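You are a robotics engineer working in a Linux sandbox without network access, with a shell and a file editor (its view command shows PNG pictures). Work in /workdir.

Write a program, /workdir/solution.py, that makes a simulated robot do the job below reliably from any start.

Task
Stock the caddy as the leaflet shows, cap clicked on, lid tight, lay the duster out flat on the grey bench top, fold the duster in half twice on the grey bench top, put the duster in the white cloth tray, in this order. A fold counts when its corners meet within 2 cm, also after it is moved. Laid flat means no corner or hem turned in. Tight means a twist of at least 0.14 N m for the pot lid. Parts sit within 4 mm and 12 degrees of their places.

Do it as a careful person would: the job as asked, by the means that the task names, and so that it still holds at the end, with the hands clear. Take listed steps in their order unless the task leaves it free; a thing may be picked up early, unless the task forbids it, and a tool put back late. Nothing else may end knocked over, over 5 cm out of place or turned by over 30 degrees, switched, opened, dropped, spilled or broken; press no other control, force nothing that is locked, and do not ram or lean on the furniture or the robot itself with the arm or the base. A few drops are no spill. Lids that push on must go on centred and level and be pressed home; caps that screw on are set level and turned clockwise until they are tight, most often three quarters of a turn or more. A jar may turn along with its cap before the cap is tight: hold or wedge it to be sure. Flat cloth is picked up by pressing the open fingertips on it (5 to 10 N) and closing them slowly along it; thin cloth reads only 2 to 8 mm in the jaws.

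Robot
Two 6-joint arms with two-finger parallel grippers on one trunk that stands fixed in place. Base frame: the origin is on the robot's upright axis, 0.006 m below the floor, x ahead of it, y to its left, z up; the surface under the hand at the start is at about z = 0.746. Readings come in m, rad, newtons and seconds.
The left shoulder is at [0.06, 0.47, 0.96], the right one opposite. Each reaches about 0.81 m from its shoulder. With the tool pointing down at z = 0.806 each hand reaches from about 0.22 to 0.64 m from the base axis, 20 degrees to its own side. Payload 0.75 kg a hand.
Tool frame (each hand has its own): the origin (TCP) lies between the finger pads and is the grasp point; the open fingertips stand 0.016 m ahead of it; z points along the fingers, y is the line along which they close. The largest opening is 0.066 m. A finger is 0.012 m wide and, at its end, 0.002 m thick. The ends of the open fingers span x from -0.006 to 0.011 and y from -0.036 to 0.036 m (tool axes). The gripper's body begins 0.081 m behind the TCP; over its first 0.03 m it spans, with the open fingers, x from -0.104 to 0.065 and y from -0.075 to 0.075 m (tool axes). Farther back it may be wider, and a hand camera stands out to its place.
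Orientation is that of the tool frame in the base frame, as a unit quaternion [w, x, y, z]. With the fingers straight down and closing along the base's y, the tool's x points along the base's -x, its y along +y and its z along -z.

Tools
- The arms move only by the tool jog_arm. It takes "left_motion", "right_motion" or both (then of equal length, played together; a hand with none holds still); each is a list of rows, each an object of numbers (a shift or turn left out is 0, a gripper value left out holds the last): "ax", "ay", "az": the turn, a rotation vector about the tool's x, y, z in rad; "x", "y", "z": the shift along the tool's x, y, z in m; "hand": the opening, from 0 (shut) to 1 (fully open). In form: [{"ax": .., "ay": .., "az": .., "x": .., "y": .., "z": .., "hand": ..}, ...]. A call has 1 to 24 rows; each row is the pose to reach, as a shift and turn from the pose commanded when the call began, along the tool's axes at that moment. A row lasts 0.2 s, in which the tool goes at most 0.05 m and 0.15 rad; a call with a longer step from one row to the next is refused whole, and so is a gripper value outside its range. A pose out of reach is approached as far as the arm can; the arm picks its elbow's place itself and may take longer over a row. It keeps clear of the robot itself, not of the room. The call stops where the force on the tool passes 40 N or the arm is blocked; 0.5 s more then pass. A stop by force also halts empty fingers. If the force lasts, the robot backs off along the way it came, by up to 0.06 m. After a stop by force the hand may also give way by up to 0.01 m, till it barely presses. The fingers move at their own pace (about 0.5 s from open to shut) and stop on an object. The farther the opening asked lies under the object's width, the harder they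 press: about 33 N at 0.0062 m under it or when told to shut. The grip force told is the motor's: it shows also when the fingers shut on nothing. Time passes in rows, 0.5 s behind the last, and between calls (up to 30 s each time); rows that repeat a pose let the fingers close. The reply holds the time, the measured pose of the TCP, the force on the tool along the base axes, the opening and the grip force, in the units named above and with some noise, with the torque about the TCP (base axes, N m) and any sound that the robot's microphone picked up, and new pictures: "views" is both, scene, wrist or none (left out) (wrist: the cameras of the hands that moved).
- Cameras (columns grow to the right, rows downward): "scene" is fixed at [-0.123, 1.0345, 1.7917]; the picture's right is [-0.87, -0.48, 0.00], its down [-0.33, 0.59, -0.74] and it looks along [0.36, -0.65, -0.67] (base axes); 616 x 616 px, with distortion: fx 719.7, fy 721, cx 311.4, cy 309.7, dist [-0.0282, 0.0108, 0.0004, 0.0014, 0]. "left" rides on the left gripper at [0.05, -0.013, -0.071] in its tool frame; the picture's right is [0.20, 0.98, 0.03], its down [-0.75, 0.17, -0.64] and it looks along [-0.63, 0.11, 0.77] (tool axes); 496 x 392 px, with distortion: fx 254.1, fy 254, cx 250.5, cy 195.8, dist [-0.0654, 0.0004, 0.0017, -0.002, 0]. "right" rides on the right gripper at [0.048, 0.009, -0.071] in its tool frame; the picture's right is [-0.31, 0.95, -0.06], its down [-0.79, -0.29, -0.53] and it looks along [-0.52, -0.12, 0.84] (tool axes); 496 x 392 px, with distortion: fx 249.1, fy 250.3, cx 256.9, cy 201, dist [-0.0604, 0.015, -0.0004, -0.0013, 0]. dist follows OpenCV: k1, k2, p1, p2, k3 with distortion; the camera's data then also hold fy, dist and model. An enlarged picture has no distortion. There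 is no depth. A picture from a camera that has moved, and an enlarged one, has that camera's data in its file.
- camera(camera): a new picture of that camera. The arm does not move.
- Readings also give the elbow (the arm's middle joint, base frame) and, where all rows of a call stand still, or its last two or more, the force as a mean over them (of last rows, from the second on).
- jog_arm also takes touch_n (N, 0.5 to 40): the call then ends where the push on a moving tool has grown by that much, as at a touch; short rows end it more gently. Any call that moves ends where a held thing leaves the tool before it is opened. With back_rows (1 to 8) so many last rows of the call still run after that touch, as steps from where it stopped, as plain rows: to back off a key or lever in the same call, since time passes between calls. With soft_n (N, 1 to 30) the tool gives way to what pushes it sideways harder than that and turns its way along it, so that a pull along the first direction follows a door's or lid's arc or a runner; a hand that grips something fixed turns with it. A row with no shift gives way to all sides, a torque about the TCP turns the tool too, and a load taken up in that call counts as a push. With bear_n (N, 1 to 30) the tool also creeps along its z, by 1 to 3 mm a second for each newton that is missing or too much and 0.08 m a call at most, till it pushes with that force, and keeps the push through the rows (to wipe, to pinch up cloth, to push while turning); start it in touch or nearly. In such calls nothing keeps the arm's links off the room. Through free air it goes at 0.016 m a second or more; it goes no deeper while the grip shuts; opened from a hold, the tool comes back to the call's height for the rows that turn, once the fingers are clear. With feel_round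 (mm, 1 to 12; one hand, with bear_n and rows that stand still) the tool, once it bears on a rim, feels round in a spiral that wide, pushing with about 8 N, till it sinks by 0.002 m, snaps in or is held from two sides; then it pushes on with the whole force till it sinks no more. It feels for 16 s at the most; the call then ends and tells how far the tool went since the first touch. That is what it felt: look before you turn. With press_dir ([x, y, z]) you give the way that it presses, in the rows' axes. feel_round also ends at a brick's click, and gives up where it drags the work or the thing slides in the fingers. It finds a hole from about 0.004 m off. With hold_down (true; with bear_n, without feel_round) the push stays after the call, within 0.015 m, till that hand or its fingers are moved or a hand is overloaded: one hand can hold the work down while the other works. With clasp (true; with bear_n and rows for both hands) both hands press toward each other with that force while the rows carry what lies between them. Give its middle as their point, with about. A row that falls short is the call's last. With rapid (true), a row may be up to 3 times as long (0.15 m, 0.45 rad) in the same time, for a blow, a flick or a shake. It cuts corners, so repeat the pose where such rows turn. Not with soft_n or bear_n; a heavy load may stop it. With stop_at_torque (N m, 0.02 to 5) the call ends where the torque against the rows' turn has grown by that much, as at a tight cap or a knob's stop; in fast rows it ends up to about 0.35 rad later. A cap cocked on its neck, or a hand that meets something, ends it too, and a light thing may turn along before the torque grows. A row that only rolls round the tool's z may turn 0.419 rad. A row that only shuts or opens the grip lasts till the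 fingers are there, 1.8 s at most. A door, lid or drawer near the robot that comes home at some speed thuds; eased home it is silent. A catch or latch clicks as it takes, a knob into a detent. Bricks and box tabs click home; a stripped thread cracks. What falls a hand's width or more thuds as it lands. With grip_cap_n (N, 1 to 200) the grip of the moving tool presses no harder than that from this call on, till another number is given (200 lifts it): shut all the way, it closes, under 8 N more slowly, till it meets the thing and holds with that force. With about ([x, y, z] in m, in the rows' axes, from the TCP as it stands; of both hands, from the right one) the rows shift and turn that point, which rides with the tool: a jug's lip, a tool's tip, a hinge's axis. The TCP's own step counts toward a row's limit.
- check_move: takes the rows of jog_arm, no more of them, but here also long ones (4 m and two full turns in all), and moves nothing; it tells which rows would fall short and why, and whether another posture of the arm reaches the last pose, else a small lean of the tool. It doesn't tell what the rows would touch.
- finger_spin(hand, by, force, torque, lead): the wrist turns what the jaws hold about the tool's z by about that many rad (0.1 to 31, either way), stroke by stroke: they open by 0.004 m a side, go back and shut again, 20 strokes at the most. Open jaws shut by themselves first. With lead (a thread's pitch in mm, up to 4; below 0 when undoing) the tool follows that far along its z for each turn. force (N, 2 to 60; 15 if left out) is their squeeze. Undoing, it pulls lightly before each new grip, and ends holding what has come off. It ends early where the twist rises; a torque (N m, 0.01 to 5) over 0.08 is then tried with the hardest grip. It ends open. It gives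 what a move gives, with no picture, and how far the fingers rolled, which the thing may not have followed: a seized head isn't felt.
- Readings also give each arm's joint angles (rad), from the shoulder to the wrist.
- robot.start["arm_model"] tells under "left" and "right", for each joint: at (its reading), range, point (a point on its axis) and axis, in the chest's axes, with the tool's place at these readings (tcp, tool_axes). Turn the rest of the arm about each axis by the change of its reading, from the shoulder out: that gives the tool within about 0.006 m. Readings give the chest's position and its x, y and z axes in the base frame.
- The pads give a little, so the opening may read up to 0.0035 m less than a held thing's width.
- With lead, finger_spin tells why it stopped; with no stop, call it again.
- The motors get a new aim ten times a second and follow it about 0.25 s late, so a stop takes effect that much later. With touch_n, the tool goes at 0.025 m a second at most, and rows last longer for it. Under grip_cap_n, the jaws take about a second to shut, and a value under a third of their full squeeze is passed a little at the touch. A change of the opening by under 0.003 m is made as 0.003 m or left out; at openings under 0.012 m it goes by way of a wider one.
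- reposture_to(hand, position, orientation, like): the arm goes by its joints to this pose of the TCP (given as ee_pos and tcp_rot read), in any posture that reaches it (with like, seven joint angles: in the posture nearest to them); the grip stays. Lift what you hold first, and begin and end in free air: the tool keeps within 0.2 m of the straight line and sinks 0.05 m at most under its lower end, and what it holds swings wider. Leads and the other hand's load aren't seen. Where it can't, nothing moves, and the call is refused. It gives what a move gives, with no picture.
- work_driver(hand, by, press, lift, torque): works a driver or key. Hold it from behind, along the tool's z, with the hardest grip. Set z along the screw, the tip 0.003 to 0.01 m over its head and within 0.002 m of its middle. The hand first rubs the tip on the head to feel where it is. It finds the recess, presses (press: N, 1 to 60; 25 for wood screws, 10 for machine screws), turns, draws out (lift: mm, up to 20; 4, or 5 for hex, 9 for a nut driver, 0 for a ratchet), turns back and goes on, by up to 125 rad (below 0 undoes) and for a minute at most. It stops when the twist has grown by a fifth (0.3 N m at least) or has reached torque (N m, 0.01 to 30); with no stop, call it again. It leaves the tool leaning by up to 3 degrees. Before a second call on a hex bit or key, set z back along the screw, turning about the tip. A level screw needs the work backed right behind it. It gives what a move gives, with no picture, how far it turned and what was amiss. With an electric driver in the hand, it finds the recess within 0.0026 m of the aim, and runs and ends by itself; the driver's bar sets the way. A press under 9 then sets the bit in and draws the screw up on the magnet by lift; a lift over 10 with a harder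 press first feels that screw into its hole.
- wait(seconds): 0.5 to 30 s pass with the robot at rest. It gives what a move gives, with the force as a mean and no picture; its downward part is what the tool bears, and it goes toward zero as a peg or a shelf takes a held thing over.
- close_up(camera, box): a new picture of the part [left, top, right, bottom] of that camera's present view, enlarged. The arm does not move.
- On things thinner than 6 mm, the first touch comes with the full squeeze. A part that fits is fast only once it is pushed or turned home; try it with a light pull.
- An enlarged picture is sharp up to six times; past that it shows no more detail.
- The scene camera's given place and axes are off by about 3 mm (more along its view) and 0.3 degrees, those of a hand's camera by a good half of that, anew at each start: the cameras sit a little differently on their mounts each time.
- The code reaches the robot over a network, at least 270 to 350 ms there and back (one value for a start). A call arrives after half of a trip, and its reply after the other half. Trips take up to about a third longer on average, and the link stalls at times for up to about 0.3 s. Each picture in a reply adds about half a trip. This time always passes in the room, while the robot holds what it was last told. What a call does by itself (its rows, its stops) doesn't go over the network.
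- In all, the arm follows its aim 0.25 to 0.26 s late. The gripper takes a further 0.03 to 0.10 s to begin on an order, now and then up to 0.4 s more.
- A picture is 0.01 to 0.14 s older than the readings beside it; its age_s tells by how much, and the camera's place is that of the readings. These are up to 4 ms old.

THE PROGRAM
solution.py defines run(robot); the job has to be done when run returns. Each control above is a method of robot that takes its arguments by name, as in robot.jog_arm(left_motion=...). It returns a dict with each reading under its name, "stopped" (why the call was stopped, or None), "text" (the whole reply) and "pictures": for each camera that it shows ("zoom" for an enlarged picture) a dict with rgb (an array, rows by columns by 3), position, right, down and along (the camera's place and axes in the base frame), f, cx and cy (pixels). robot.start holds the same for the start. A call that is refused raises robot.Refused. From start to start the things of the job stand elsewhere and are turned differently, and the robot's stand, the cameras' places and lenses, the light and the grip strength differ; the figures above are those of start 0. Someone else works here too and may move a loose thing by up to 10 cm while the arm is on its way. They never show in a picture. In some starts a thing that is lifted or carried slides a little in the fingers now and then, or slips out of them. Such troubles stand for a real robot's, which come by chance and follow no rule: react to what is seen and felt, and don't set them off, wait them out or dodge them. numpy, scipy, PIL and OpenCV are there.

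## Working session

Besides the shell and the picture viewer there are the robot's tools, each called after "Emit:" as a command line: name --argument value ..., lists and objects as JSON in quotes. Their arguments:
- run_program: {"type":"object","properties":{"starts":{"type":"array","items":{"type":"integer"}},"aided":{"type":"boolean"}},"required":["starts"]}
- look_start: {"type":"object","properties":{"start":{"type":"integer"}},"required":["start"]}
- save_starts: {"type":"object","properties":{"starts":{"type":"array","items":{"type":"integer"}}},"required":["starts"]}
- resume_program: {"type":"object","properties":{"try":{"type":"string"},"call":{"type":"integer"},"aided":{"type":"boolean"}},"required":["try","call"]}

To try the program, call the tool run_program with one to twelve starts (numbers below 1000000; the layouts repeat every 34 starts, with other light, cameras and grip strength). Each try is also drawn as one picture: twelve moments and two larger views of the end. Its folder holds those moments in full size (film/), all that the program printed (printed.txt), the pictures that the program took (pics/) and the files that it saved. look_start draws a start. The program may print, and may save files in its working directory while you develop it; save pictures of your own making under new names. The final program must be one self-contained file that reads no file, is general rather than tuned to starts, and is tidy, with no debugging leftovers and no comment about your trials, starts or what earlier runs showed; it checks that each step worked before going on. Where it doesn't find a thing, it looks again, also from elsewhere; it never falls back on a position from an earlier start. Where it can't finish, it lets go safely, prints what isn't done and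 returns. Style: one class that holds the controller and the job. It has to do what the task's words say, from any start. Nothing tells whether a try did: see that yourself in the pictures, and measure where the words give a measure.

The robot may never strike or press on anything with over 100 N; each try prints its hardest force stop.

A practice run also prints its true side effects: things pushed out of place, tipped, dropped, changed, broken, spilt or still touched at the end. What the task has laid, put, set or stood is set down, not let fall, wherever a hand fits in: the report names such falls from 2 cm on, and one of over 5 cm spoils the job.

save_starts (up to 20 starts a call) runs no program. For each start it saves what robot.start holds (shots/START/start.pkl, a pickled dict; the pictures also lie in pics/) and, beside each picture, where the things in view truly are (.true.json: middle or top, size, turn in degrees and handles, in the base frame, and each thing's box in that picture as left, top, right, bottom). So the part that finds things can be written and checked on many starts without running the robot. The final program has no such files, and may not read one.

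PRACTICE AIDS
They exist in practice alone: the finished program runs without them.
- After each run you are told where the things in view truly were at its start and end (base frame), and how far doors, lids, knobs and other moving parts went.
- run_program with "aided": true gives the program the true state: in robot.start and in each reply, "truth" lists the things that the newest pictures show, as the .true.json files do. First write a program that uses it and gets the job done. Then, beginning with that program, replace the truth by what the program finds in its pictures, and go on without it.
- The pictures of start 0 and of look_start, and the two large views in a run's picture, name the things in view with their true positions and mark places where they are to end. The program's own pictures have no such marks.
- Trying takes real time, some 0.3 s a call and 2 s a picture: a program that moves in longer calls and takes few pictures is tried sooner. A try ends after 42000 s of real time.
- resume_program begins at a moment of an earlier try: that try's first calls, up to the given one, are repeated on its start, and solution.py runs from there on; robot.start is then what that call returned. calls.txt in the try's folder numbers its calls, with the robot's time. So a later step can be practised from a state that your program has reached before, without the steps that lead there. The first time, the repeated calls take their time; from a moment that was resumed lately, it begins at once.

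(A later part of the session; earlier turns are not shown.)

View /workdir/tmp/o.png

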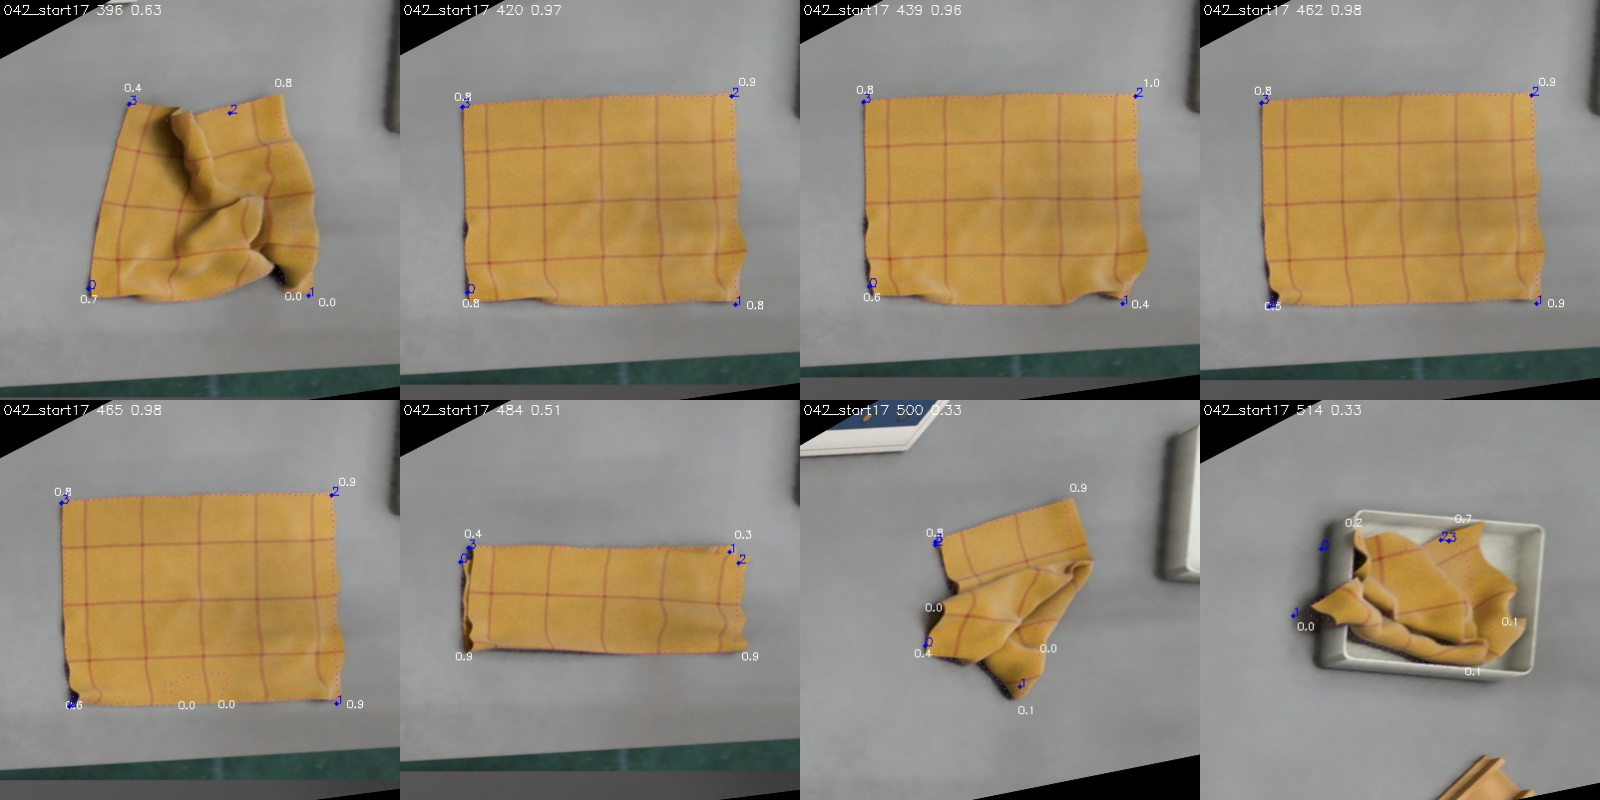

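```bash
cd /workdir && cat tmp/show.py; ls runs/042_start17/pics | head -80 | tr '\n' ' '; python tmp/show.py 3 560 042_start17:474,476,483,491,493,508
```

```text
"""show.py COLS W item... ; item = RUN:N (view of call N), RUN:fN (fit pictures of call N), or a file"""
from dev.util import *
cols,w=int(sys.argv[1]),int(sys.argv[2]);ims=[];C={}
for a in sys.argv[3:]:
    if ':' not in a: L=[cv2.imread(a)]
    else:
        run,ns=a.split(':');L=[]
        for n in ns.split(','):
            if n[0]=='f': L+=[cv2.imread(f) for f in sorted(glob.glob(f'runs/{run}/fit_{int(n[1:]):03d}_*'))]
            else:
                V=C.setdefault(run,None) or views(run);C[run]=V;k=max(k for k in V if k<=int(n));L.append(bgr(load(V[k])['image']))
    for im in L:
        s=w/max(im.shape[:2]);im=cv2.resize(im,None,fx=s,fy=s,interpolation=cv2.INTER_AREA);cv2.putText(im,a[-22:],(3,12),0,.4,(255,255,255));ims.append(im)
H=max(i.shape[0] for i in ims);ims=[np.pad(i,((0,H-i.shape[0]),(0,w-i.shape[1]),(0,0))) for i in ims]
while len(ims)%cols: ims.append(ims[0]*0)
cv2.imwrite('tmp/o.png',np.vstack([np.hstack(ims[i:i+cols]) for i in range(0,len(ims),cols)]))
442_right.json 442_right.png 443_zoom.json 443_zoom.png 445_right.json 445_right.png 447_zoom.json 447_zoom.png 448_right.json 448_right.png 451_left.json 451_left.png 452_right.json 452_right.png 465_zoom.json 465_zoom.png 472_zoom.json 472_zoom.png 473_right.json 473_right.png 476_left.json 476_left.png 477_right.json 477_right.png 492_zoom.json 492_zoom.png 493_right.json 493_right.png 496_left.json 496_left.png 497_right.json 497_right.png 509_zoom.json 509_zoom.png 516_zoom.json 516_zoom.png 517_right.json 517_right.png 519_zoom.json 519_zoom.png 520_right.json 520_right.png 524_left.json 524_left.png 525_right.json 525_right.png 530_zoom.json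 530_zoom.png 532_zoom.json 532_zoom.png 539_zoom.json 539_zoom.png 540_right.json 540_right.png 542_right.json 542_right.png 548_zoom.json 548_zoom.png 550_zoom.json 550_zoom.png 556_zoom.json 556_zoom.png 557_right.json 557_right.png 559_right.json 559_right.png 565_zoom.json 565_zoom.png 571_zoom.json 571_zoom.png 572_right.json 572_right.png 
```

View /workdir/tmp/o.png

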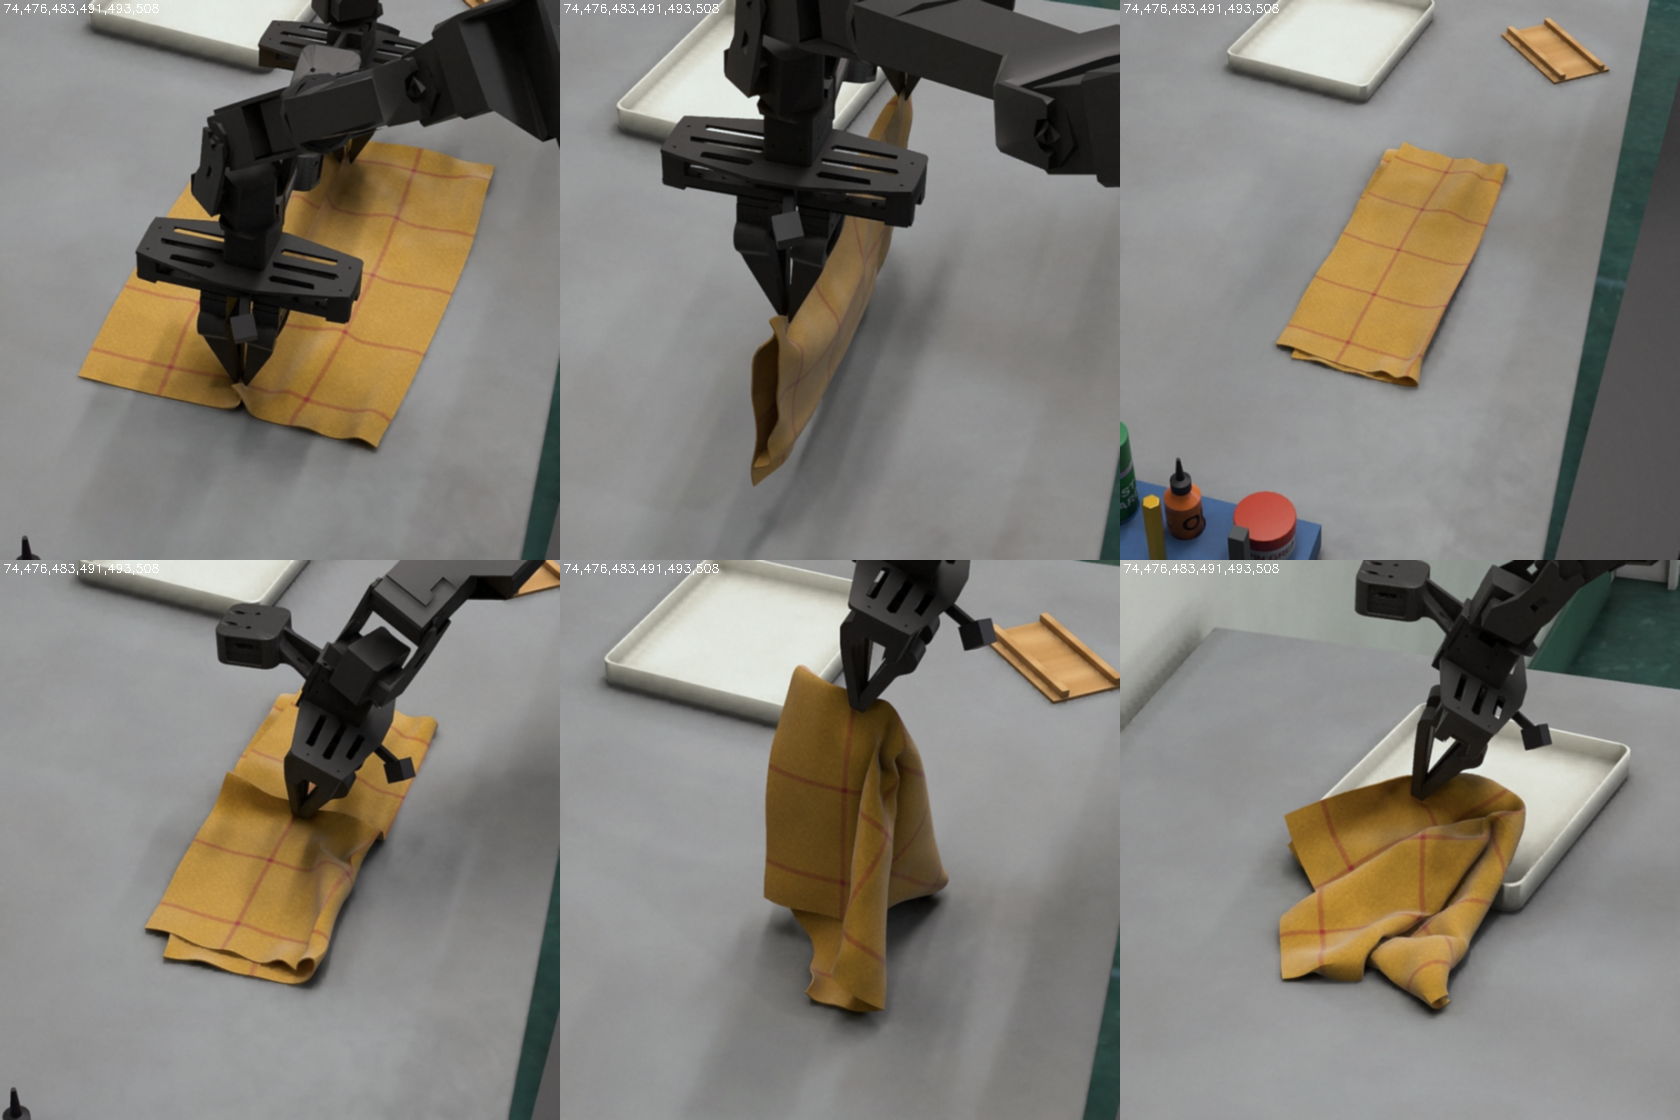

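```bash
cd /workdir && ls runs/042_start17/state*; cat > tmp/y6.py <<'EOF'
STATE='/workdir/runs/042_start17/state_482_fold1.pkl'
def experiment(j):
    rim=j.see_duster();box=rim_box(rim);c=box.mean(0);al=unit(box[1]-box[0]+box[2]-box[3]);al=al*np.sign(al[1]);h='right'
    def tr(tag):
        j.look('scene',c+box_corners((0.2,0.4,0.02)));o=np.array(j.own());j.note('   ',tag,(o-tr.o)[:,1].tolist() if hasattr(tr,'o') else '');tr.o=o
    tr('0')
    for off,force,w,n in [(-.08,4.5,.045,8),(-.05,10,.045,8),(-.02,18,.045,8),(0.01,10,.045,20),(-.1,10,.064,10),(-.035,2.5,.045,8)]:
        st={h:j.stance(h,c+off*al,al)[1]}
        j.hover_over(st,.05,w);j.touch_down(st,w)
        W=np.r_[w,w,np.linspace(w,0,n)];j.press(st,W,force);j.set_jaws(h,0.)
        j.note('PINCH',off,force,w,n,'->',j.width(h),j.force(h),(j.tips(h)-st[h])[:3,3]*1000,np.arccos(-st[h][2,2]));tr('moved')
        j.press(st,W[::-1],force);j.sweep([j.raised(st,.05)],touching=False);tr('back')
    j.see_duster()
EOF
python build.py tmp/y6.py
```

```text
runs/042_start17/state_393_site.pkl
runs/042_start17/state_396_seen.pkl
runs/042_start17/state_420_seen.pkl
runs/042_start17/state_439_seen.pkl
runs/042_start17/state_462_flat.pkl
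runs/042_start17/state_462_seen.pkl
runs/042_start17/state_480_fold1.pkl
runs/042_start17/state_497_fold2.pkl
runs/042_start17/state_514_end.pkl
```

Emit:
resume_program --try "042_start17" --call 482 --aided true

```text
start 17: the program crashed; ended at 941 s after 0 calls; force stops 0; side effects: none; picture: runs/043_start17/film.png
truly, at the start (base frame, m): care caddy middle [0.447, 0.421, 0.752], turned -176.0 degrees; spray can middle [0.344, 0.3, 0.787], turned -62.0 degrees; grease pot middle [0.417, 0.064, 0.763], turned -90.0 degrees; oil bottle middle [0.582, 0.212, 0.787], turned -16.0 degrees; wire brush middle [0.379, -0.407, 0.75], turned -100.0 degrees; brass rod middle [0.337, -0.397, 0.753], turned -137.0 degrees; polishing stone middle [0.29, -0.384, 0.749], turned -136.0 degrees; can cap middle [0.518, 0.177, 0.75], turned -3.0 degrees; pot lid middle [0.34, -0.014, 0.743], turned 128.0 degrees; duster middle [0.508, -0.099, 0.755], its own corners [[0.42, -0.053, 0.737], [0.438, -0.172, 0.737], [0.585, -0.078, 0.737], [0.544, 0.025, 0.737]], 28% lying open; grey bench top top [0.559, -0.054, 0.737], turned -87.0 degrees; white cloth tray top [0.609, -0.384, 0.741], turned -95.0 degrees; cloth tray middle [0.609, -0.384, 0.749], turned -95.0 degrees; tool rest middle [0.337, -0.456, 0.743], turned -137.0 degrees
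truly, at the end (base frame, m): care caddy middle [0.447, 0.422, 0.752], turned -177.0 degrees; spray can middle [0.511, 0.407, 0.794], turned -41.0 degrees; grease pot middle [0.389, 0.399, 0.77], turned 146.0 degrees; oil bottle middle [0.453, 0.404, 0.794], turned 2.0 degrees; wire brush middle [0.509, 0.456, 0.799], turned -177.0 degrees; brass rod middle [0.45, 0.453, 0.799], turned 21.0 degrees; polishing stone middle [0.386, 0.45, 0.794], turned 93.0 degrees; can cap middle [0.511, 0.407, 0.838], turned 19.0 degrees; pot lid middle [0.389, 0.399, 0.793], turned -70.0 degrees; duster middle [0.401, -0.002, 0.739], its own corners [[0.453, 0.178, 0.739], [0.469, -0.173, 0.74], [0.455, -0.185, 0.746], [0.472, 0.167, 0.74]], 51% lying open; grey bench top top [0.559, -0.054, 0.737], turned -87.0 degrees; white cloth tray top [0.609, -0.384, 0.741], turned -95.0 degrees; cloth tray middle [0.609, -0.384, 0.749], turned -95.0 degrees; tool rest middle [0.337, -0.456, 0.743], turned -137.0 degrees
Traceback (most recent call last):
  File "solution.py", line 2490, in run
    job = Dev(robot, globals().get('STATE') or find_state(robot))
  File "solution.py", line 2420, in __init__
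    self.__dict__.update(pickle.load(open(state, 'rb'))); self.robot = robot; self.now.update(robot.start); self.__dict__.setdefault('going', {h: np.zeros(6) for h in HANDS}); self.__dict__.setdefault('lost', {}); self.stocker = 'left'; self.__dict__.setdefault('mishaps', 0); self.__dict__.setdefault('lid_turn', 0); self.__dict__.setdefault('caddy_home', self.place['caddy']); self.grey = {(c, z): self.grey.get((c, z), self.grey.get(c)).copy() for c in self.wide for z in (False, True)}
                                     ~~~~^^^^^^^^^^^^^
FileNotFoundError: [Errno 2] No such file or directory: '/workdir/runs/042_start17/state_482_fold1.pkl'
```

```bash
cd /workdir && cut -c1-200 runs/043_start17/notes.txt
```

```text
cut: runs/043_start17/notes.txt: No such file or directory
```

```bash
cd /workdir && sed -i 's/state_482_fold1/state_480_fold1/; s/^def experiment(j):/def experiment(j):\n    j.n=482\n    for h in HANDS: j.q[h]=j.read_joints(h)\n    j.aim=[e for e in pickle.load(open("\/workdir\/runs\/042_start17\/log.pkl","rb")) if e["n"]==483][0]["aim"]/' tmp/y6.py && python build.py tmp/y6.py
```

```text
(no output)
```

Emit:
resume_program --try "042_start17" --call 482 --aided true

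```text
start 17: the program ran to its end; ended at 1067 s after 60 calls; force stops 0; side effects: none; picture: runs/044_start17/film.png
truly, at the start (base frame, m): care caddy middle [0.447, 0.421, 0.752], turned -176.0 degrees; spray can middle [0.344, 0.3, 0.787], turned -62.0 degrees; grease pot middle [0.417, 0.064, 0.763], turned -90.0 degrees; oil bottle middle [0.582, 0.212, 0.787], turned -16.0 degrees; wire brush middle [0.379, -0.407, 0.75], turned -100.0 degrees; brass rod middle [0.337, -0.397, 0.753], turned -137.0 degrees; polishing stone middle [0.29, -0.384, 0.749], turned -136.0 degrees; can cap middle [0.518, 0.177, 0.75], turned -3.0 degrees; pot lid middle [0.34, -0.014, 0.743], turned 128.0 degrees; duster middle [0.508, -0.099, 0.755], its own corners [[0.42, -0.053, 0.737], [0.438, -0.172, 0.737], [0.585, -0.078, 0.737], [0.544, 0.025, 0.737]], 28% lying open; grey bench top top [0.559, -0.054, 0.737], turned -87.0 degrees; white cloth tray top [0.609, -0.384, 0.741], turned -95.0 degrees; cloth tray middle [0.609, -0.384, 0.749], turned -95.0 degrees; tool rest middle [0.337, -0.456, 0.743], turned -137.0 degrees
truly, at the end (base frame, m): care caddy middle [0.447, 0.422, 0.752], turned -177.0 degrees; spray can middle [0.511, 0.407, 0.794], turned -41.0 degrees; grease pot middle [0.389, 0.399, 0.77], turned 146.0 degrees; oil bottle middle [0.453, 0.404, 0.794], turned 2.0 degrees; wire brush middle [0.509, 0.456, 0.799], turned -177.0 degrees; brass rod middle [0.45, 0.453, 0.799], turned 21.0 degrees; polishing stone middle [0.386, 0.45, 0.794], turned 93.0 degrees; can cap middle [0.511, 0.407, 0.838], turned 19.0 degrees; pot lid middle [0.389, 0.399, 0.793], turned -70.0 degrees; duster middle [0.402, -0.039, 0.742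], its own corners [[0.452, 0.127, 0.744], [0.467, -0.193, 0.737], [0.469, -0.18, 0.745], [0.472, 0.086, 0.74]], 44% lying open; grey bench top top [0.559, -0.054, 0.737], turned -87.0 degrees; white cloth tray top [0.609, -0.384, 0.741], turned -95.0 degrees; cloth tray middle [0.609, -0.384, 0.749], turned -95.0 degrees; tool rest middle [0.337, -0.456, 0.743], turned -137.0 degrees
```

```bash
cd /workdir && cut -c1-200 runs/044_start17/notes.txt
```

```text
[484 940.6] cloth area 0.496 sides [356. 138. 359. 133.] dent 10 | (0.51, 14) [[450, 179, 2], [464, -172, 3], [450, -184, 9], [469, 168, 3]] 
[485 940.6]     0 
[489 952.4]    >> jog_arm stopped in row 7 (right hand): the held thing left the tool; the commanded pose is now the measured one | 
[490 953.8] PINCH -0.08 4.5 0.045 8 -> 0.0023 [ 0.4 -0.2  2.7] [1.32 3.44 3.44] 0.0
[491 953.8]     moved [-20, 22, 40, -20]
[494 959.4]     back [0, -19, -14, 0]
[498 968.4]    >> jog_arm stopped in row 8 (right hand): the held thing left the tool; the commanded pose is now the measured one | 
[499 974.2] PINCH -0.05 10 0.045 8 -> 0.0036 [-0.5 -0.4  2.7] [ 3.22 -0.97  3.15] 0.0
[500 974.2]     moved [-12, 11, 9, -13]
[503 979.4]     back [16, -19, -18, 17]
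[508 989.2] PINCH -0.02 18 0.045 8 -> 0.0088 [-3.1 -4.8 23.3] [ 1.91 -0.52  3.92] 0.17
[509 989.2]     moved [-11, 10, 9, -13]
[512 994.7]     back [16, -13, -13, 16]
[517 1013.8] PINCH 0.01 10 0.045 20 -> 0.0023 [-0.5 -0.3 21.3] [ 3.11 -0.    5.04] 0.34
[518 1013.8]     moved [-12, 13, 12, -16]
[521 1021.3]     back [13, -10, -10, 14]
[525 1033.8]    >> jog_arm stopped in row 11 (right hand): the held thing left the tool; the commanded pose is now the measured one | 
[526 1035.0] PINCH -0.1 10 0.064 10 -> 0.0029 [-1.6 -0.4  4.5] [3.26 1.96 3.47] 0.0
[527 1035.0]     moved [-30, 12, 11, -27]
[530 1041.2]     back [0, -33, -28, 0]
[535 1056.5] PINCH -0.035 2.5 0.045 8 -> 0.0071 [-4.  -3.5 11.2] [ 4.26 -0.64  3.42] 0.0
[536 1056.5]     moved [-8, 9, 8, -30]
[539 1061.6]     back [-3, -3, -1, -9]
[542 1065.7] cloth area 0.429 sides [304. 139. 322. 131.] dent 12 | (0.44, 32) [[449, 128, 7], [462, -192, 0], [464, -179, 8], [469, 87, 3]] 
```

```bash
cd /workdir && cat >> dev/harness.py <<'EOF'
def at_call(j, run, n):
    j.n = n
    for h in HANDS: j.q[h] = j.read_joints(h)
    j.aim = [e for e in pickle.load(open(f'/workdir/runs/{run}/log.pkl', 'rb')) if e['n'] == n + 1][0]['aim']
EOF
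cat > tmp/y6.py <<'EOF'
STATE='/workdir/runs/042_start17/state_480_fold1.pkl'
def experiment(j):
    at_call(j,'042_start17',482)
    for tilt,force,depth in [(0,9,.03),(.2,6,.03),(.55,6,.025),(.08,9,.03)]:
        rim=j.see_duster();box=rim_box(rim);c=box.mean(0)
        L,R=sorted([(box[1]+box[2])/2,(box[3]+box[0])/2],key=lambda s:-s[1]);al=unit(L-R);out={'left':al,'right':-al};end={'left':L,'right':R}
        w=.048;st={};ways={}
        for h in HANDS:
            sp=end[h]-depth*out[h];T=hinge(turn(tilt*np.cross(UP,out[h])),sp);st[h]=T@j.stance(h,sp,al,[T])[1];ways[h]=2*out[h]*np.cos(tilt)-T[:3,:3]@out[h]
        j.hover_over(st,.08,w);j.touch_down(j.raised(st,0,ways,w/2),w)
        W=np.r_[w,w,np.linspace(w,0,8)];j.press(st,W,force,ways,W/2);j.play({h:[j.aim[h]] for h in HANDS},dict.fromkeys(HANDS,0.))
        for h in HANDS: j.note('PINCH',h,tilt,force,'->',j.width(h),j.force(h),(j.tips(h)-st[h])[:3,3]*1000)
        j.sweep([j.raised(st,.09,out,-.04)]);j.look('scene',c+box_corners((0.15,0.36,0.1)));j.look('scene',j.tips('left')[:3,3]-.04*UP+box_corners((0.12,0.06,0.06)));j.note('   up',j.own(),[j.width(h) for h in HANDS])
        j.sweep([j.raised(st,.004,out,.004)]);j.press(st,W[::-1],5,ways,W[::-1]/2);j.sweep([j.raised(st,.07,out,.05)],touching=False)
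    j.see_duster()
EOF
python build.py tmp/y6.py
```

```text
(no output)
```

Emit:
resume_program --try "042_start17" --call 482 --aided true

```text
start 17: the program ran to its end; ended at 975 s after 18 calls; force stops 0; side effects: none; picture: runs/045_start17/film.png
truly, at the start (base frame, m): care caddy middle [0.447, 0.421, 0.752], turned -176.0 degrees; spray can middle [0.344, 0.3, 0.787], turned -62.0 degrees; grease pot middle [0.417, 0.064, 0.763], turned -90.0 degrees; oil bottle middle [0.582, 0.212, 0.787], turned -16.0 degrees; wire brush middle [0.379, -0.407, 0.75], turned -100.0 degrees; brass rod middle [0.337, -0.397, 0.753], turned -137.0 degrees; polishing stone middle [0.29, -0.384, 0.749], turned -136.0 degrees; can cap middle [0.518, 0.177, 0.75], turned -3.0 degrees; pot lid middle [0.34, -0.014, 0.743], turned 128.0 degrees; duster middle [0.508, -0.099, 0.755], its own corners [[0.42, -0.053, 0.737], [0.438, -0.172, 0.737], [0.585, -0.078, 0.737], [0.544, 0.025, 0.737]], 28% lying open; grey bench top top [0.559, -0.054, 0.737], turned -87.0 degrees; white cloth tray top [0.609, -0.384, 0.741], turned -95.0 degrees; cloth tray middle [0.609, -0.384, 0.749], turned -95.0 degrees; tool rest middle [0.337, -0.456, 0.743], turned -137.0 degrees
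truly, at the end (base frame, m): care caddy middle [0.447, 0.422, 0.752], turned -177.0 degrees; spray can middle [0.511, 0.407, 0.794], turned -41.0 degrees; grease pot middle [0.389, 0.399, 0.77], turned 146.0 degrees; oil bottle middle [0.453, 0.404, 0.794], turned 2.0 degrees; wire brush middle [0.509, 0.456, 0.799], turned -177.0 degrees; brass rod middle [0.45, 0.453, 0.799], turned 21.0 degrees; polishing stone middle [0.386, 0.45, 0.794], turned 93.0 degrees; can cap middle [0.511, 0.407, 0.838], turned 19.0 degrees; pot lid middle [0.389, 0.399, 0.793], turned -70.0 degrees; duster middle [0.399, -0.003, 0.74], its own corners [[0.44, 0.178, 0.74], [0.47, -0.168, 0.742], [0.444, -0.184, 0.739], [0.464, 0.167, 0.738]], 49% lying open; grey bench top top [0.559, -0.054, 0.737], turned -87.0 degrees; white cloth tray top [0.609, -0.384, 0.741], turned -95.0 degrees; cloth tray middle [0.609, -0.384, 0.749], turned -95.0 degrees; tool rest middle [0.337, -0.456, 0.743], turned -137.0 degrees
Traceback (most recent call last):
  File "solution.py", line 2491, in run
    try: experiment(job)
         ~~~~~~~~~~^^^^^
  File "solution.py", line 2510, in experiment
    sp=end[h]-depth*out[h];T=hinge(turn(tilt*np.cross(UP,out[h])),sp);st[h]=T@j.stance(h,sp,al,[T])[1];ways[h]=2*out[h]*np.cos(tilt)-T[:3,:3]@out[h]
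                                                                              ~~~~~~~~~~~~~~~~~~~~~^^^
TypeError: 'NoneType' object is not subscriptable
```

```bash
cd /workdir && cut -c1-200 runs/045_start17/notes.txt
```

```text
[484 940.6] cloth area 0.496 sides [356. 138. 359. 133.] dent 10 | (0.51, 14) [[450, 179, 2], [464, -172, 3], [450, -184, 9], [469, 168, 3]] 
[490 956.1] PINCH left 0 9 -> 0.0046 [-4.2  6.3 17.3] [2.36 4.13 1.83]
[490 956.1] PINCH right 0 9 -> 0.0021 [-2.9 -5.  17.7] [ 4.61 -3.01  3.43]
[493 958.3]    up [[435, 126, 99], [467, -167, 7], [444, -129, 103], [456, 127, 91]] [0.0042, 0.0021]
[500 974.2] cloth area 0.477 sides [348. 138. 338. 132.] dent 8 | (0.49, 17) [[437, 179, 3], [465, -167, 5], [439, -183, 2], [461, 168, 1]] 
[500 974.2] Traceback (most recent call last):
  File "solution.py", line 2491, in run
    try: experiment(job)
         ~~~~~~~~~~^^^^^
  File "solution.py", line 2510, in experiment
    sp=end[h]-depth*out[h];T=hinge(turn(tilt*np.cross(UP,out[h])),sp);st[h]=T@j.stance(h,sp,al,[T])[1];ways[h]=2*out[h]*np.cos(tilt)-T[:3,:3]@out[h]
                                                                              ~~~~~~~~~~~~~~~~~~~~~^^^
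TypeError: 'NoneType' object is not subscriptable
```

```bash
cd /workdir && sed -i 's/j.stance(h,sp,al,\[T\])/j.stance(h,sp,al,[shifted(T,.03*UP)])/; s/\[(0,9,.03),(.2,6,.03),(.55,6,.025),(.08,9,.03)\]/[(.2,6,.03),(.55,6,.025),(.09,9,.03)]/' tmp/y6.py && python build.py tmp/y6.py
```

```text
(no output)
```

Emit:
resume_program --try "042_start17" --call 482 --aided true

```text
start 17: the program ran to its end; ended at 1050 s after 50 calls; force stops 2, the hardest at 52 N; side effects: none; picture: runs/046_start17/film.png
truly, at the start (base frame, m): care caddy middle [0.447, 0.421, 0.752], turned -176.0 degrees; spray can middle [0.344, 0.3, 0.787], turned -62.0 degrees; grease pot middle [0.417, 0.064, 0.763], turned -90.0 degrees; oil bottle middle [0.582, 0.212, 0.787], turned -16.0 degrees; wire brush middle [0.379, -0.407, 0.75], turned -100.0 degrees; brass rod middle [0.337, -0.397, 0.753], turned -137.0 degrees; polishing stone middle [0.29, -0.384, 0.749], turned -136.0 degrees; can cap middle [0.518, 0.177, 0.75], turned -3.0 degrees; pot lid middle [0.34, -0.014, 0.743], turned 128.0 degrees; duster middle [0.508, -0.099, 0.755], its own corners [[0.42, -0.053, 0.737], [0.438, -0.172, 0.737], [0.585, -0.078, 0.737], [0.544, 0.025, 0.737]], 28% lying open; grey bench top top [0.559, -0.054, 0.737], turned -87.0 degrees; white cloth tray top [0.609, -0.384, 0.741], turned -95.0 degrees; cloth tray middle [0.609, -0.384, 0.749], turned -95.0 degrees; tool rest middle [0.337, -0.456, 0.743], turned -137.0 degrees
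truly, at the end (base frame, m): care caddy middle [0.447, 0.422, 0.752], turned -177.0 degrees; spray can middle [0.511, 0.407, 0.794], turned -41.0 degrees; grease pot middle [0.389, 0.399, 0.77], turned 146.0 degrees; oil bottle middle [0.453, 0.404, 0.794], turned 2.0 degrees; wire brush middle [0.509, 0.456, 0.799], turned -177.0 degrees; brass rod middle [0.45, 0.453, 0.799], turned 21.0 degrees; polishing stone middle [0.386, 0.45, 0.794], turned 93.0 degrees; can cap middle [0.511, 0.407, 0.838], turned 19.0 degrees; pot lid middle [0.389, 0.399, 0.793], turned -70.0 degrees; duster middle [0.402, -0.067, 0.741], its own corners [[0.448, 0.134, 0.739], [0.465, -0.211, 0.738], [0.419, -0.275, 0.737], [0.486, 0.069, 0.737]], 48% lying open; grey bench top top [0.559, -0.054, 0.737], turned -87.0 degrees; white cloth tray top [0.609, -0.384, 0.741], turned -95.0 degrees; cloth tray middle [0.609, -0.384, 0.749], turned -95.0 degrees; tool rest middle [0.337, -0.456, 0.743], turned -137.0 degrees
```

```bash
cd /workdir && cut -c1-200 runs/046_start17/notes.txt; N=$(grep ' up ' runs/046_start17/notes.txt | sed 's/^\[\([0-9]*\).*/\1/' | awk '{printf "%d,%d,",$1-1,$1}'); python tmp/show.py 4 420 045_start17:492,493 046_start17:${N%,}
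```

```text
[484 940.6] cloth area 0.496 sides [356. 138. 359. 133.] dent 10 | (0.51, 14) [[450, 179, 2], [464, -172, 3], [450, -184, 9], [469, 168, 3]] 
[490 957.3] PINCH left 0.2 6 -> 0.0086 [-4.1  4.5 14.1] [3.77 5.23 1.31]
[490 957.3] PINCH right 0.2 6 -> 0.0063 [-1.6 -4.7 14.3] [ 5.82 -4.96  3.4 ]
[493 959.6]    up [[452, 175, 9], [464, -169, 0], [438, -143, 83], [460, 137, 73]] [0.0017, 0.0019]
[500 975.3] cloth area 0.492 sides [353. 133. 364. 135.] dent 15 | (0.51, 15) [[453, 165, 4], [461, -186, 2], [431, -209, 5], [465, 146, 2]] 
[505 990.2]    >> jog_arm stopped in row 6 (right hand): the force on the tool passed its limit at 42 N (the readings are from after the stop); the commanded pose is now the measured one | 
[506 991.4] PINCH left 0.55 6 -> 0.0 [ 2.1  0.3 -0.7] [ 1.85 21.98  7.99]
[506 991.4] PINCH right 0.55 6 -> 0.0 [1.7 1.  0.1] [ -0.43 -22.79   9.02]
[509 993.6]    up [[453, 165, 4], [461, -186, 2], [432, -209, 5], [465, 146, 2]] [0.0, 0.0]
[516 1009.2] cloth area 0.458 sides [411. 137. 352. 139.] dent 40 | (0.48, 28) [[448, 186, 8], [462, -162, 0], [421, -226, 1], [488, 118, 0]] 
[521 1024.6]    >> jog_arm stopped in row 8 (right hand): the force on the tool passed its limit at 52 N (the readings are from after the stop); the commanded pose is now the measured one | 
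[522 1030.4] PINCH left 0.09 9 -> 0.0073 [ 4.1 -4.   4.9] [ 6.44 19.13  2.45]
[522 1030.4] PINCH right 0.09 9 -> 0.0017 [2.7 1.7 3.8] [  0.3  -28.55   3.33]
[525 1032.8]    up [[445, 99, 88], [464, -168, 2], [424, -144, 104], [486, 95, 50]] [0.0019, 0.0017]
[532 1049.0] cloth area 0.457 sides [400. 137. 356. 133.] dent 33 | (0.48, 26) [[445, 135, 2], [460, -210, 1], [413, -274, 0], [483, 70, 0]] 
```

View /workdir/tmp/o.png

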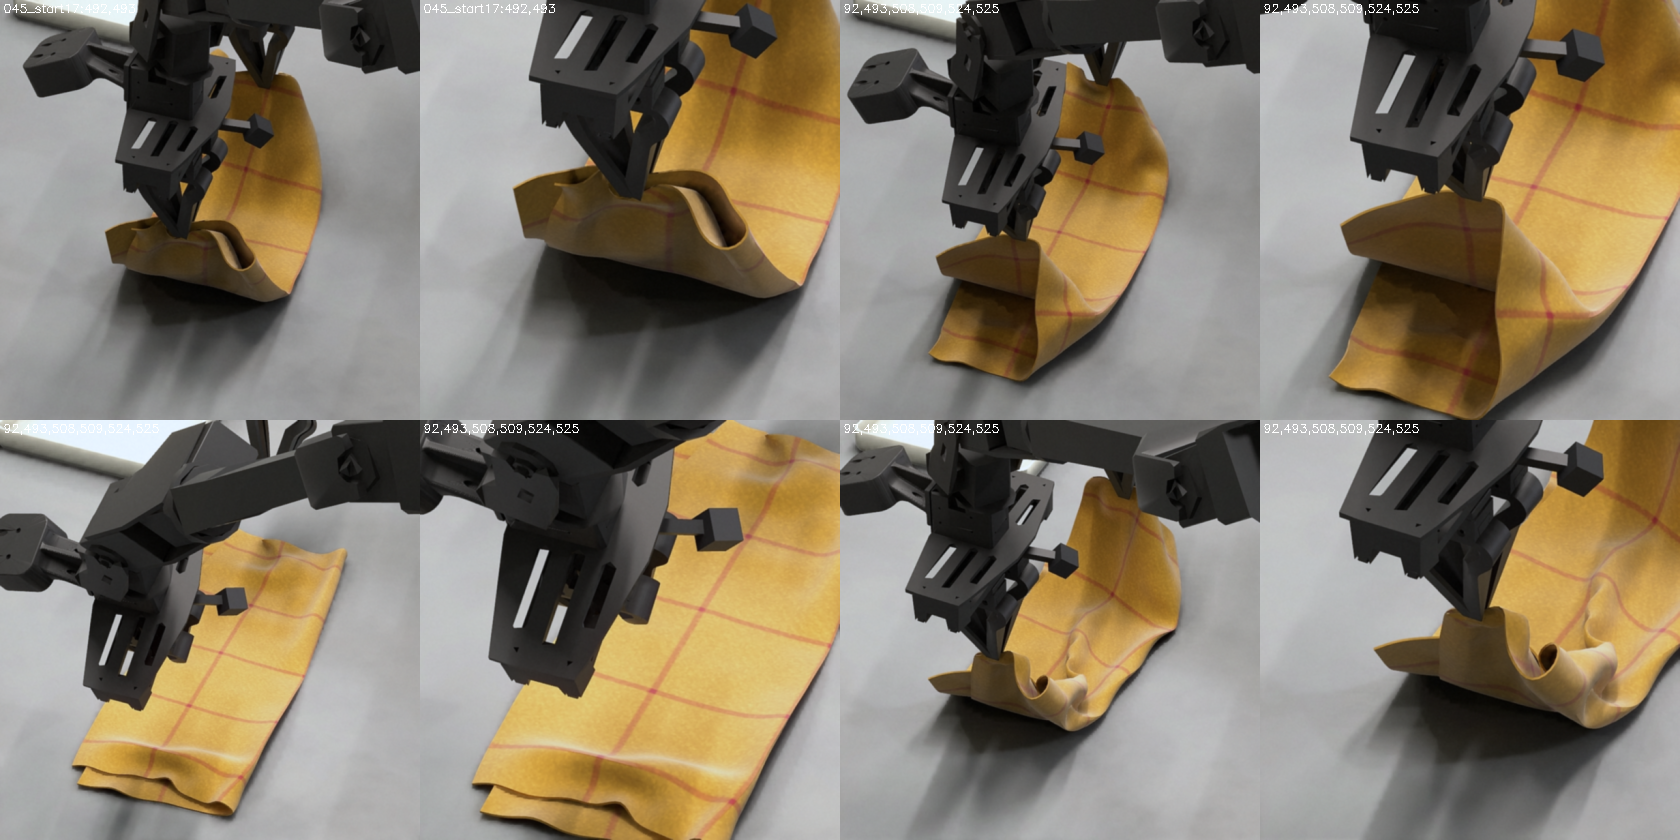

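```bash
cd /workdir && cat > tmp/y6.py <<'EOF'
STATE='/workdir/runs/042_start17/state_480_fold1.pkl'
def experiment(j):
    at_call(j,'042_start17',482);V=next_variant()
    rim=j.see_duster();box=rim_box(rim);c=box.mean(0);al=unit(box[1]-box[0]+box[2]-box[3]);al=al*np.sign(al[1]);h='right'
    st={h:j.stance(h,c,al)[1]};j.hover_over(st,.05,V['w'][0]);j.touch_down(st,V['w'][0])
    for i,w in enumerate(V['w']):
        if i: j.press(j.raised(st,V['up']),np.linspace(0,w,5),0.)
        W=np.r_[w,w,np.linspace(w,0,8)];j.press(st,W,V['f']);j.press(j.raised(st,.003),[0.,0.],0.)
        j.look('scene',c+box_corners((0.16,0.2,0.05)));j.note('PINCH',w,'->',j.width(h),j.force(h),(j.tips(h)-st[h])[:3,3]*1000,j.own())
    j.look(h,j.tips(h)[:3,3]+box_corners((0.06,0.06,0.03)))
    j.sweep([j.raised(st,.2)]);j.look('scene',c+box_corners((0.15,0.15,0.2)));j.note('   up',j.own(),j.width(h))
EOF
printf 'w=[.045],f=10\nw=[.064],f=10\nw=[.045,.055],f=10,up=.014\n' > tmp/queue.txt; python build.py tmp/y6.py
```

```text
(no output)
```

Emit:
resume_program --try "042_start17" --call 482 --aided true

```text
start 17: the program ran to its end; ended at 958 s after 11 calls; force stops 0; side effects: polishing cloth is still touched; picture: runs/047_start17/film.png
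truly, at the start (base frame, m): care caddy middle [0.447, 0.421, 0.752], turned -176.0 degrees; spray can middle [0.344, 0.3, 0.787], turned -62.0 degrees; grease pot middle [0.417, 0.064, 0.763], turned -90.0 degrees; oil bottle middle [0.582, 0.212, 0.787], turned -16.0 degrees; wire brush middle [0.379, -0.407, 0.75], turned -100.0 degrees; brass rod middle [0.337, -0.397, 0.753], turned -137.0 degrees; polishing stone middle [0.29, -0.384, 0.749], turned -136.0 degrees; can cap middle [0.518, 0.177, 0.75], turned -3.0 degrees; pot lid middle [0.34, -0.014, 0.743], turned 128.0 degrees; duster middle [0.508, -0.099, 0.755], its own corners [[0.42, -0.053, 0.737], [0.438, -0.172, 0.737], [0.585, -0.078, 0.737], [0.544, 0.025, 0.737]], 28% lying open; grey bench top top [0.559, -0.054, 0.737], turned -87.0 degrees; white cloth tray top [0.609, -0.384, 0.741], turned -95.0 degrees; cloth tray middle [0.609, -0.384, 0.749], turned -95.0 degrees; tool rest middle [0.337, -0.456, 0.743], turned -137.0 degrees
truly, at the end (base frame, m): care caddy middle [0.447, 0.422, 0.752], turned -177.0 degrees; spray can middle [0.511, 0.407, 0.794], turned -41.0 degrees; grease pot middle [0.389, 0.399, 0.77], turned 146.0 degrees; oil bottle middle [0.453, 0.404, 0.794], turned 2.0 degrees; wire brush middle [0.509, 0.456, 0.799], turned -177.0 degrees; brass rod middle [0.45, 0.453, 0.799], turned 21.0 degrees; polishing stone middle [0.386, 0.45, 0.794], turned 93.0 degrees; can cap middle [0.511, 0.407, 0.838], turned 19.0 degrees; pot lid middle [0.389, 0.399, 0.793], turned -70.0 degrees; duster middle [0.394, -0.002, 0.827], its own corners [[0.384, 0.076, 0.749], [0.409, -0.063, 0.737], [0.473, -0.02, 0.773], [0.465, 0.018, 0.774]], 12% lying open; grey bench top top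 [0.559, -0.054, 0.737], turned -87.0 degrees; white cloth tray top [0.609, -0.384, 0.741], turned -95.0 degrees
```

Emit:
resume_program --try "042_start17" --call 482 --aided true

```text
start 17: the program ran to its end; ended at 965 s after 11 calls; force stops 0; side effects: polishing cloth is still touched; picture: runs/048_start17/film.png
truly, at the start (base frame, m): care caddy middle [0.447, 0.421, 0.752], turned -176.0 degrees; spray can middle [0.344, 0.3, 0.787], turned -62.0 degrees; grease pot middle [0.417, 0.064, 0.763], turned -90.0 degrees; oil bottle middle [0.582, 0.212, 0.787], turned -16.0 degrees; wire brush middle [0.379, -0.407, 0.75], turned -100.0 degrees; brass rod middle [0.337, -0.397, 0.753], turned -137.0 degrees; polishing stone middle [0.29, -0.384, 0.749], turned -136.0 degrees; can cap middle [0.518, 0.177, 0.75], turned -3.0 degrees; pot lid middle [0.34, -0.014, 0.743], turned 128.0 degrees; duster middle [0.508, -0.099, 0.755], its own corners [[0.42, -0.053, 0.737], [0.438, -0.172, 0.737], [0.585, -0.078, 0.737], [0.544, 0.025, 0.737]], 28% lying open; grey bench top top [0.559, -0.054, 0.737], turned -87.0 degrees; white cloth tray top [0.609, -0.384, 0.741], turned -95.0 degrees; cloth tray middle [0.609, -0.384, 0.749], turned -95.0 degrees; tool rest middle [0.337, -0.456, 0.743], turned -137.0 degrees
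truly, at the end (base frame, m): care caddy middle [0.447, 0.422, 0.752], turned -177.0 degrees; spray can middle [0.511, 0.407, 0.794], turned -41.0 degrees; grease pot middle [0.389, 0.399, 0.77], turned 146.0 degrees; oil bottle middle [0.453, 0.404, 0.794], turned 2.0 degrees; wire brush middle [0.509, 0.456, 0.799], turned -177.0 degrees; brass rod middle [0.45, 0.453, 0.799], turned 21.0 degrees; polishing stone middle [0.386, 0.45, 0.794], turned 93.0 degrees; can cap middle [0.511, 0.407, 0.838], turned 19.0 degrees; pot lid middle [0.389, 0.399, 0.793], turned -70.0 degrees; duster middle [0.397, 0.003, 0.869], its own corners [[0.439, 0.015, 0.773], [0.459, -0.016, 0.79], [0.456, -0.021, 0.786], [0.452, 0.004, 0.787]], 7% lying open; grey bench top top [0.559, -0.054, 0.737], turned -87.0 degrees; white cloth tray top [0.609, -0.384, 0.741], turned -95.0 degrees
```

Emit:
resume_program --try "042_start17" --call 482 --aided true

```text
start 17: the program ran to its end; ended at 976 s after 15 calls; force stops 0; side effects: polishing cloth is still touched; picture: runs/049_start17/film.png
truly, at the start (base frame, m): care caddy middle [0.447, 0.421, 0.752], turned -176.0 degrees; spray can middle [0.344, 0.3, 0.787], turned -62.0 degrees; grease pot middle [0.417, 0.064, 0.763], turned -90.0 degrees; oil bottle middle [0.582, 0.212, 0.787], turned -16.0 degrees; wire brush middle [0.379, -0.407, 0.75], turned -100.0 degrees; brass rod middle [0.337, -0.397, 0.753], turned -137.0 degrees; polishing stone middle [0.29, -0.384, 0.749], turned -136.0 degrees; can cap middle [0.518, 0.177, 0.75], turned -3.0 degrees; pot lid middle [0.34, -0.014, 0.743], turned 128.0 degrees; duster middle [0.508, -0.099, 0.755], its own corners [[0.42, -0.053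, 0.737], [0.438, -0.172, 0.737], [0.585, -0.078, 0.737], [0.544, 0.025, 0.737]], 28% lying open; grey bench top top [0.559, -0.054, 0.737], turned -87.0 degrees; white cloth tray top [0.609, -0.384, 0.741], turned -95.0 degrees; cloth tray middle [0.609, -0.384, 0.749], turned -95.0 degrees; tool rest middle [0.337, -0.456, 0.743], turned -137.0 degrees
truly, at the end (base frame, m): care caddy middle [0.447, 0.422, 0.752], turned -177.0 degrees; spray can middle [0.511, 0.407, 0.794], turned -41.0 degrees; grease pot middle [0.389, 0.399, 0.77], turned 146.0 degrees; oil bottle middle [0.453, 0.404, 0.794], turned 2.0 degrees; wire brush middle [0.509, 0.456, 0.799], turned -177.0 degrees; brass rod middle [0.45, 0.453, 0.799], turned 21.0 degrees; polishing stone middle [0.386, 0.45, 0.794], turned 93.0 degrees; can cap middle [0.511, 0.407, 0.838], turned 19.0 degrees; pot lid middle [0.389, 0.399, 0.793], turned -70.0 degrees; duster middle [0.398, -0.002, 0.864], its own corners [[0.452, 0.02, 0.782], [0.458, -0.013, 0.779], [0.451, -0.02, 0.779], [0.458, 0.024, 0.789]], 9% lying open; grey bench top top [0.559, -0.054, 0.737], turned -87.0 degrees; white cloth tray top [0.609, -0.384, 0.741], turned -95.0 degrees
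```

```bash
cd /workdir && A=""; for r in 047 048 049; do grep -v ' cloth ' runs/${r}_start17/notes.txt | cut -c1-200;  N=$(grep ' up ' runs/${r}_start17/notes.txt | sed 's/^\[\([0-9]*\).*/\1/' | awk '{printf "%d,%d,%d",$1-3,$1-2,$1}'); A="$A ${r}_start17:$N"; done; python tmp/show.py 3 400 $A
```

```text
VARIANT w=[.045],f=10
[490 953.3] PINCH 0.045 -> 0.0021 [1.6 0.1 9.6] [1.53 0.26 3.85] [[448, 173, 2], [461, -163, 5], [448, -168, 10], [467, 157, 4]]
[493 957.5]    up [[381, 77, 12], [412, -60, 0], [467, -25, 37], [460, 23, 37]] 0.0019
VARIANT w=[.064],f=10
[490 959.8] PINCH 0.064 -> 0.0029 [-1.7 -4.4  5.5] [1.52 0.95 4.16] [[453, 152, 1], [463, -142, 3], [449, -153, 9], [471, 139, 2]]
[493 964.0]    up [[434, 8, 35], [454, -22, 54], [451, -27, 50], [446, -2, 50]] 0.0029
VARIANT w=[.045,.055],f=10,up=.014
[490 958.6] PINCH 0.045 -> 0.0021 [-0.3 -1.2  0.6] [-1.16  1.12  4.37] [[449, 165, 1], [462, -154, 3], [447, -166, 9], [468, 154, 3]]
[494 971.3] PINCH 0.055 -> 0.0029 [-4.1 -5.8  2.6] [0.93 0.72 4.54] [[459, 148, 1], [453, -145, 4], [439, -153, 10], [475, 134, 3]]
[497 975.4]    up [[448, 21, 45], [453, -12, 42], [445, -19, 41], [453, 23, 52]] 0.0029
```

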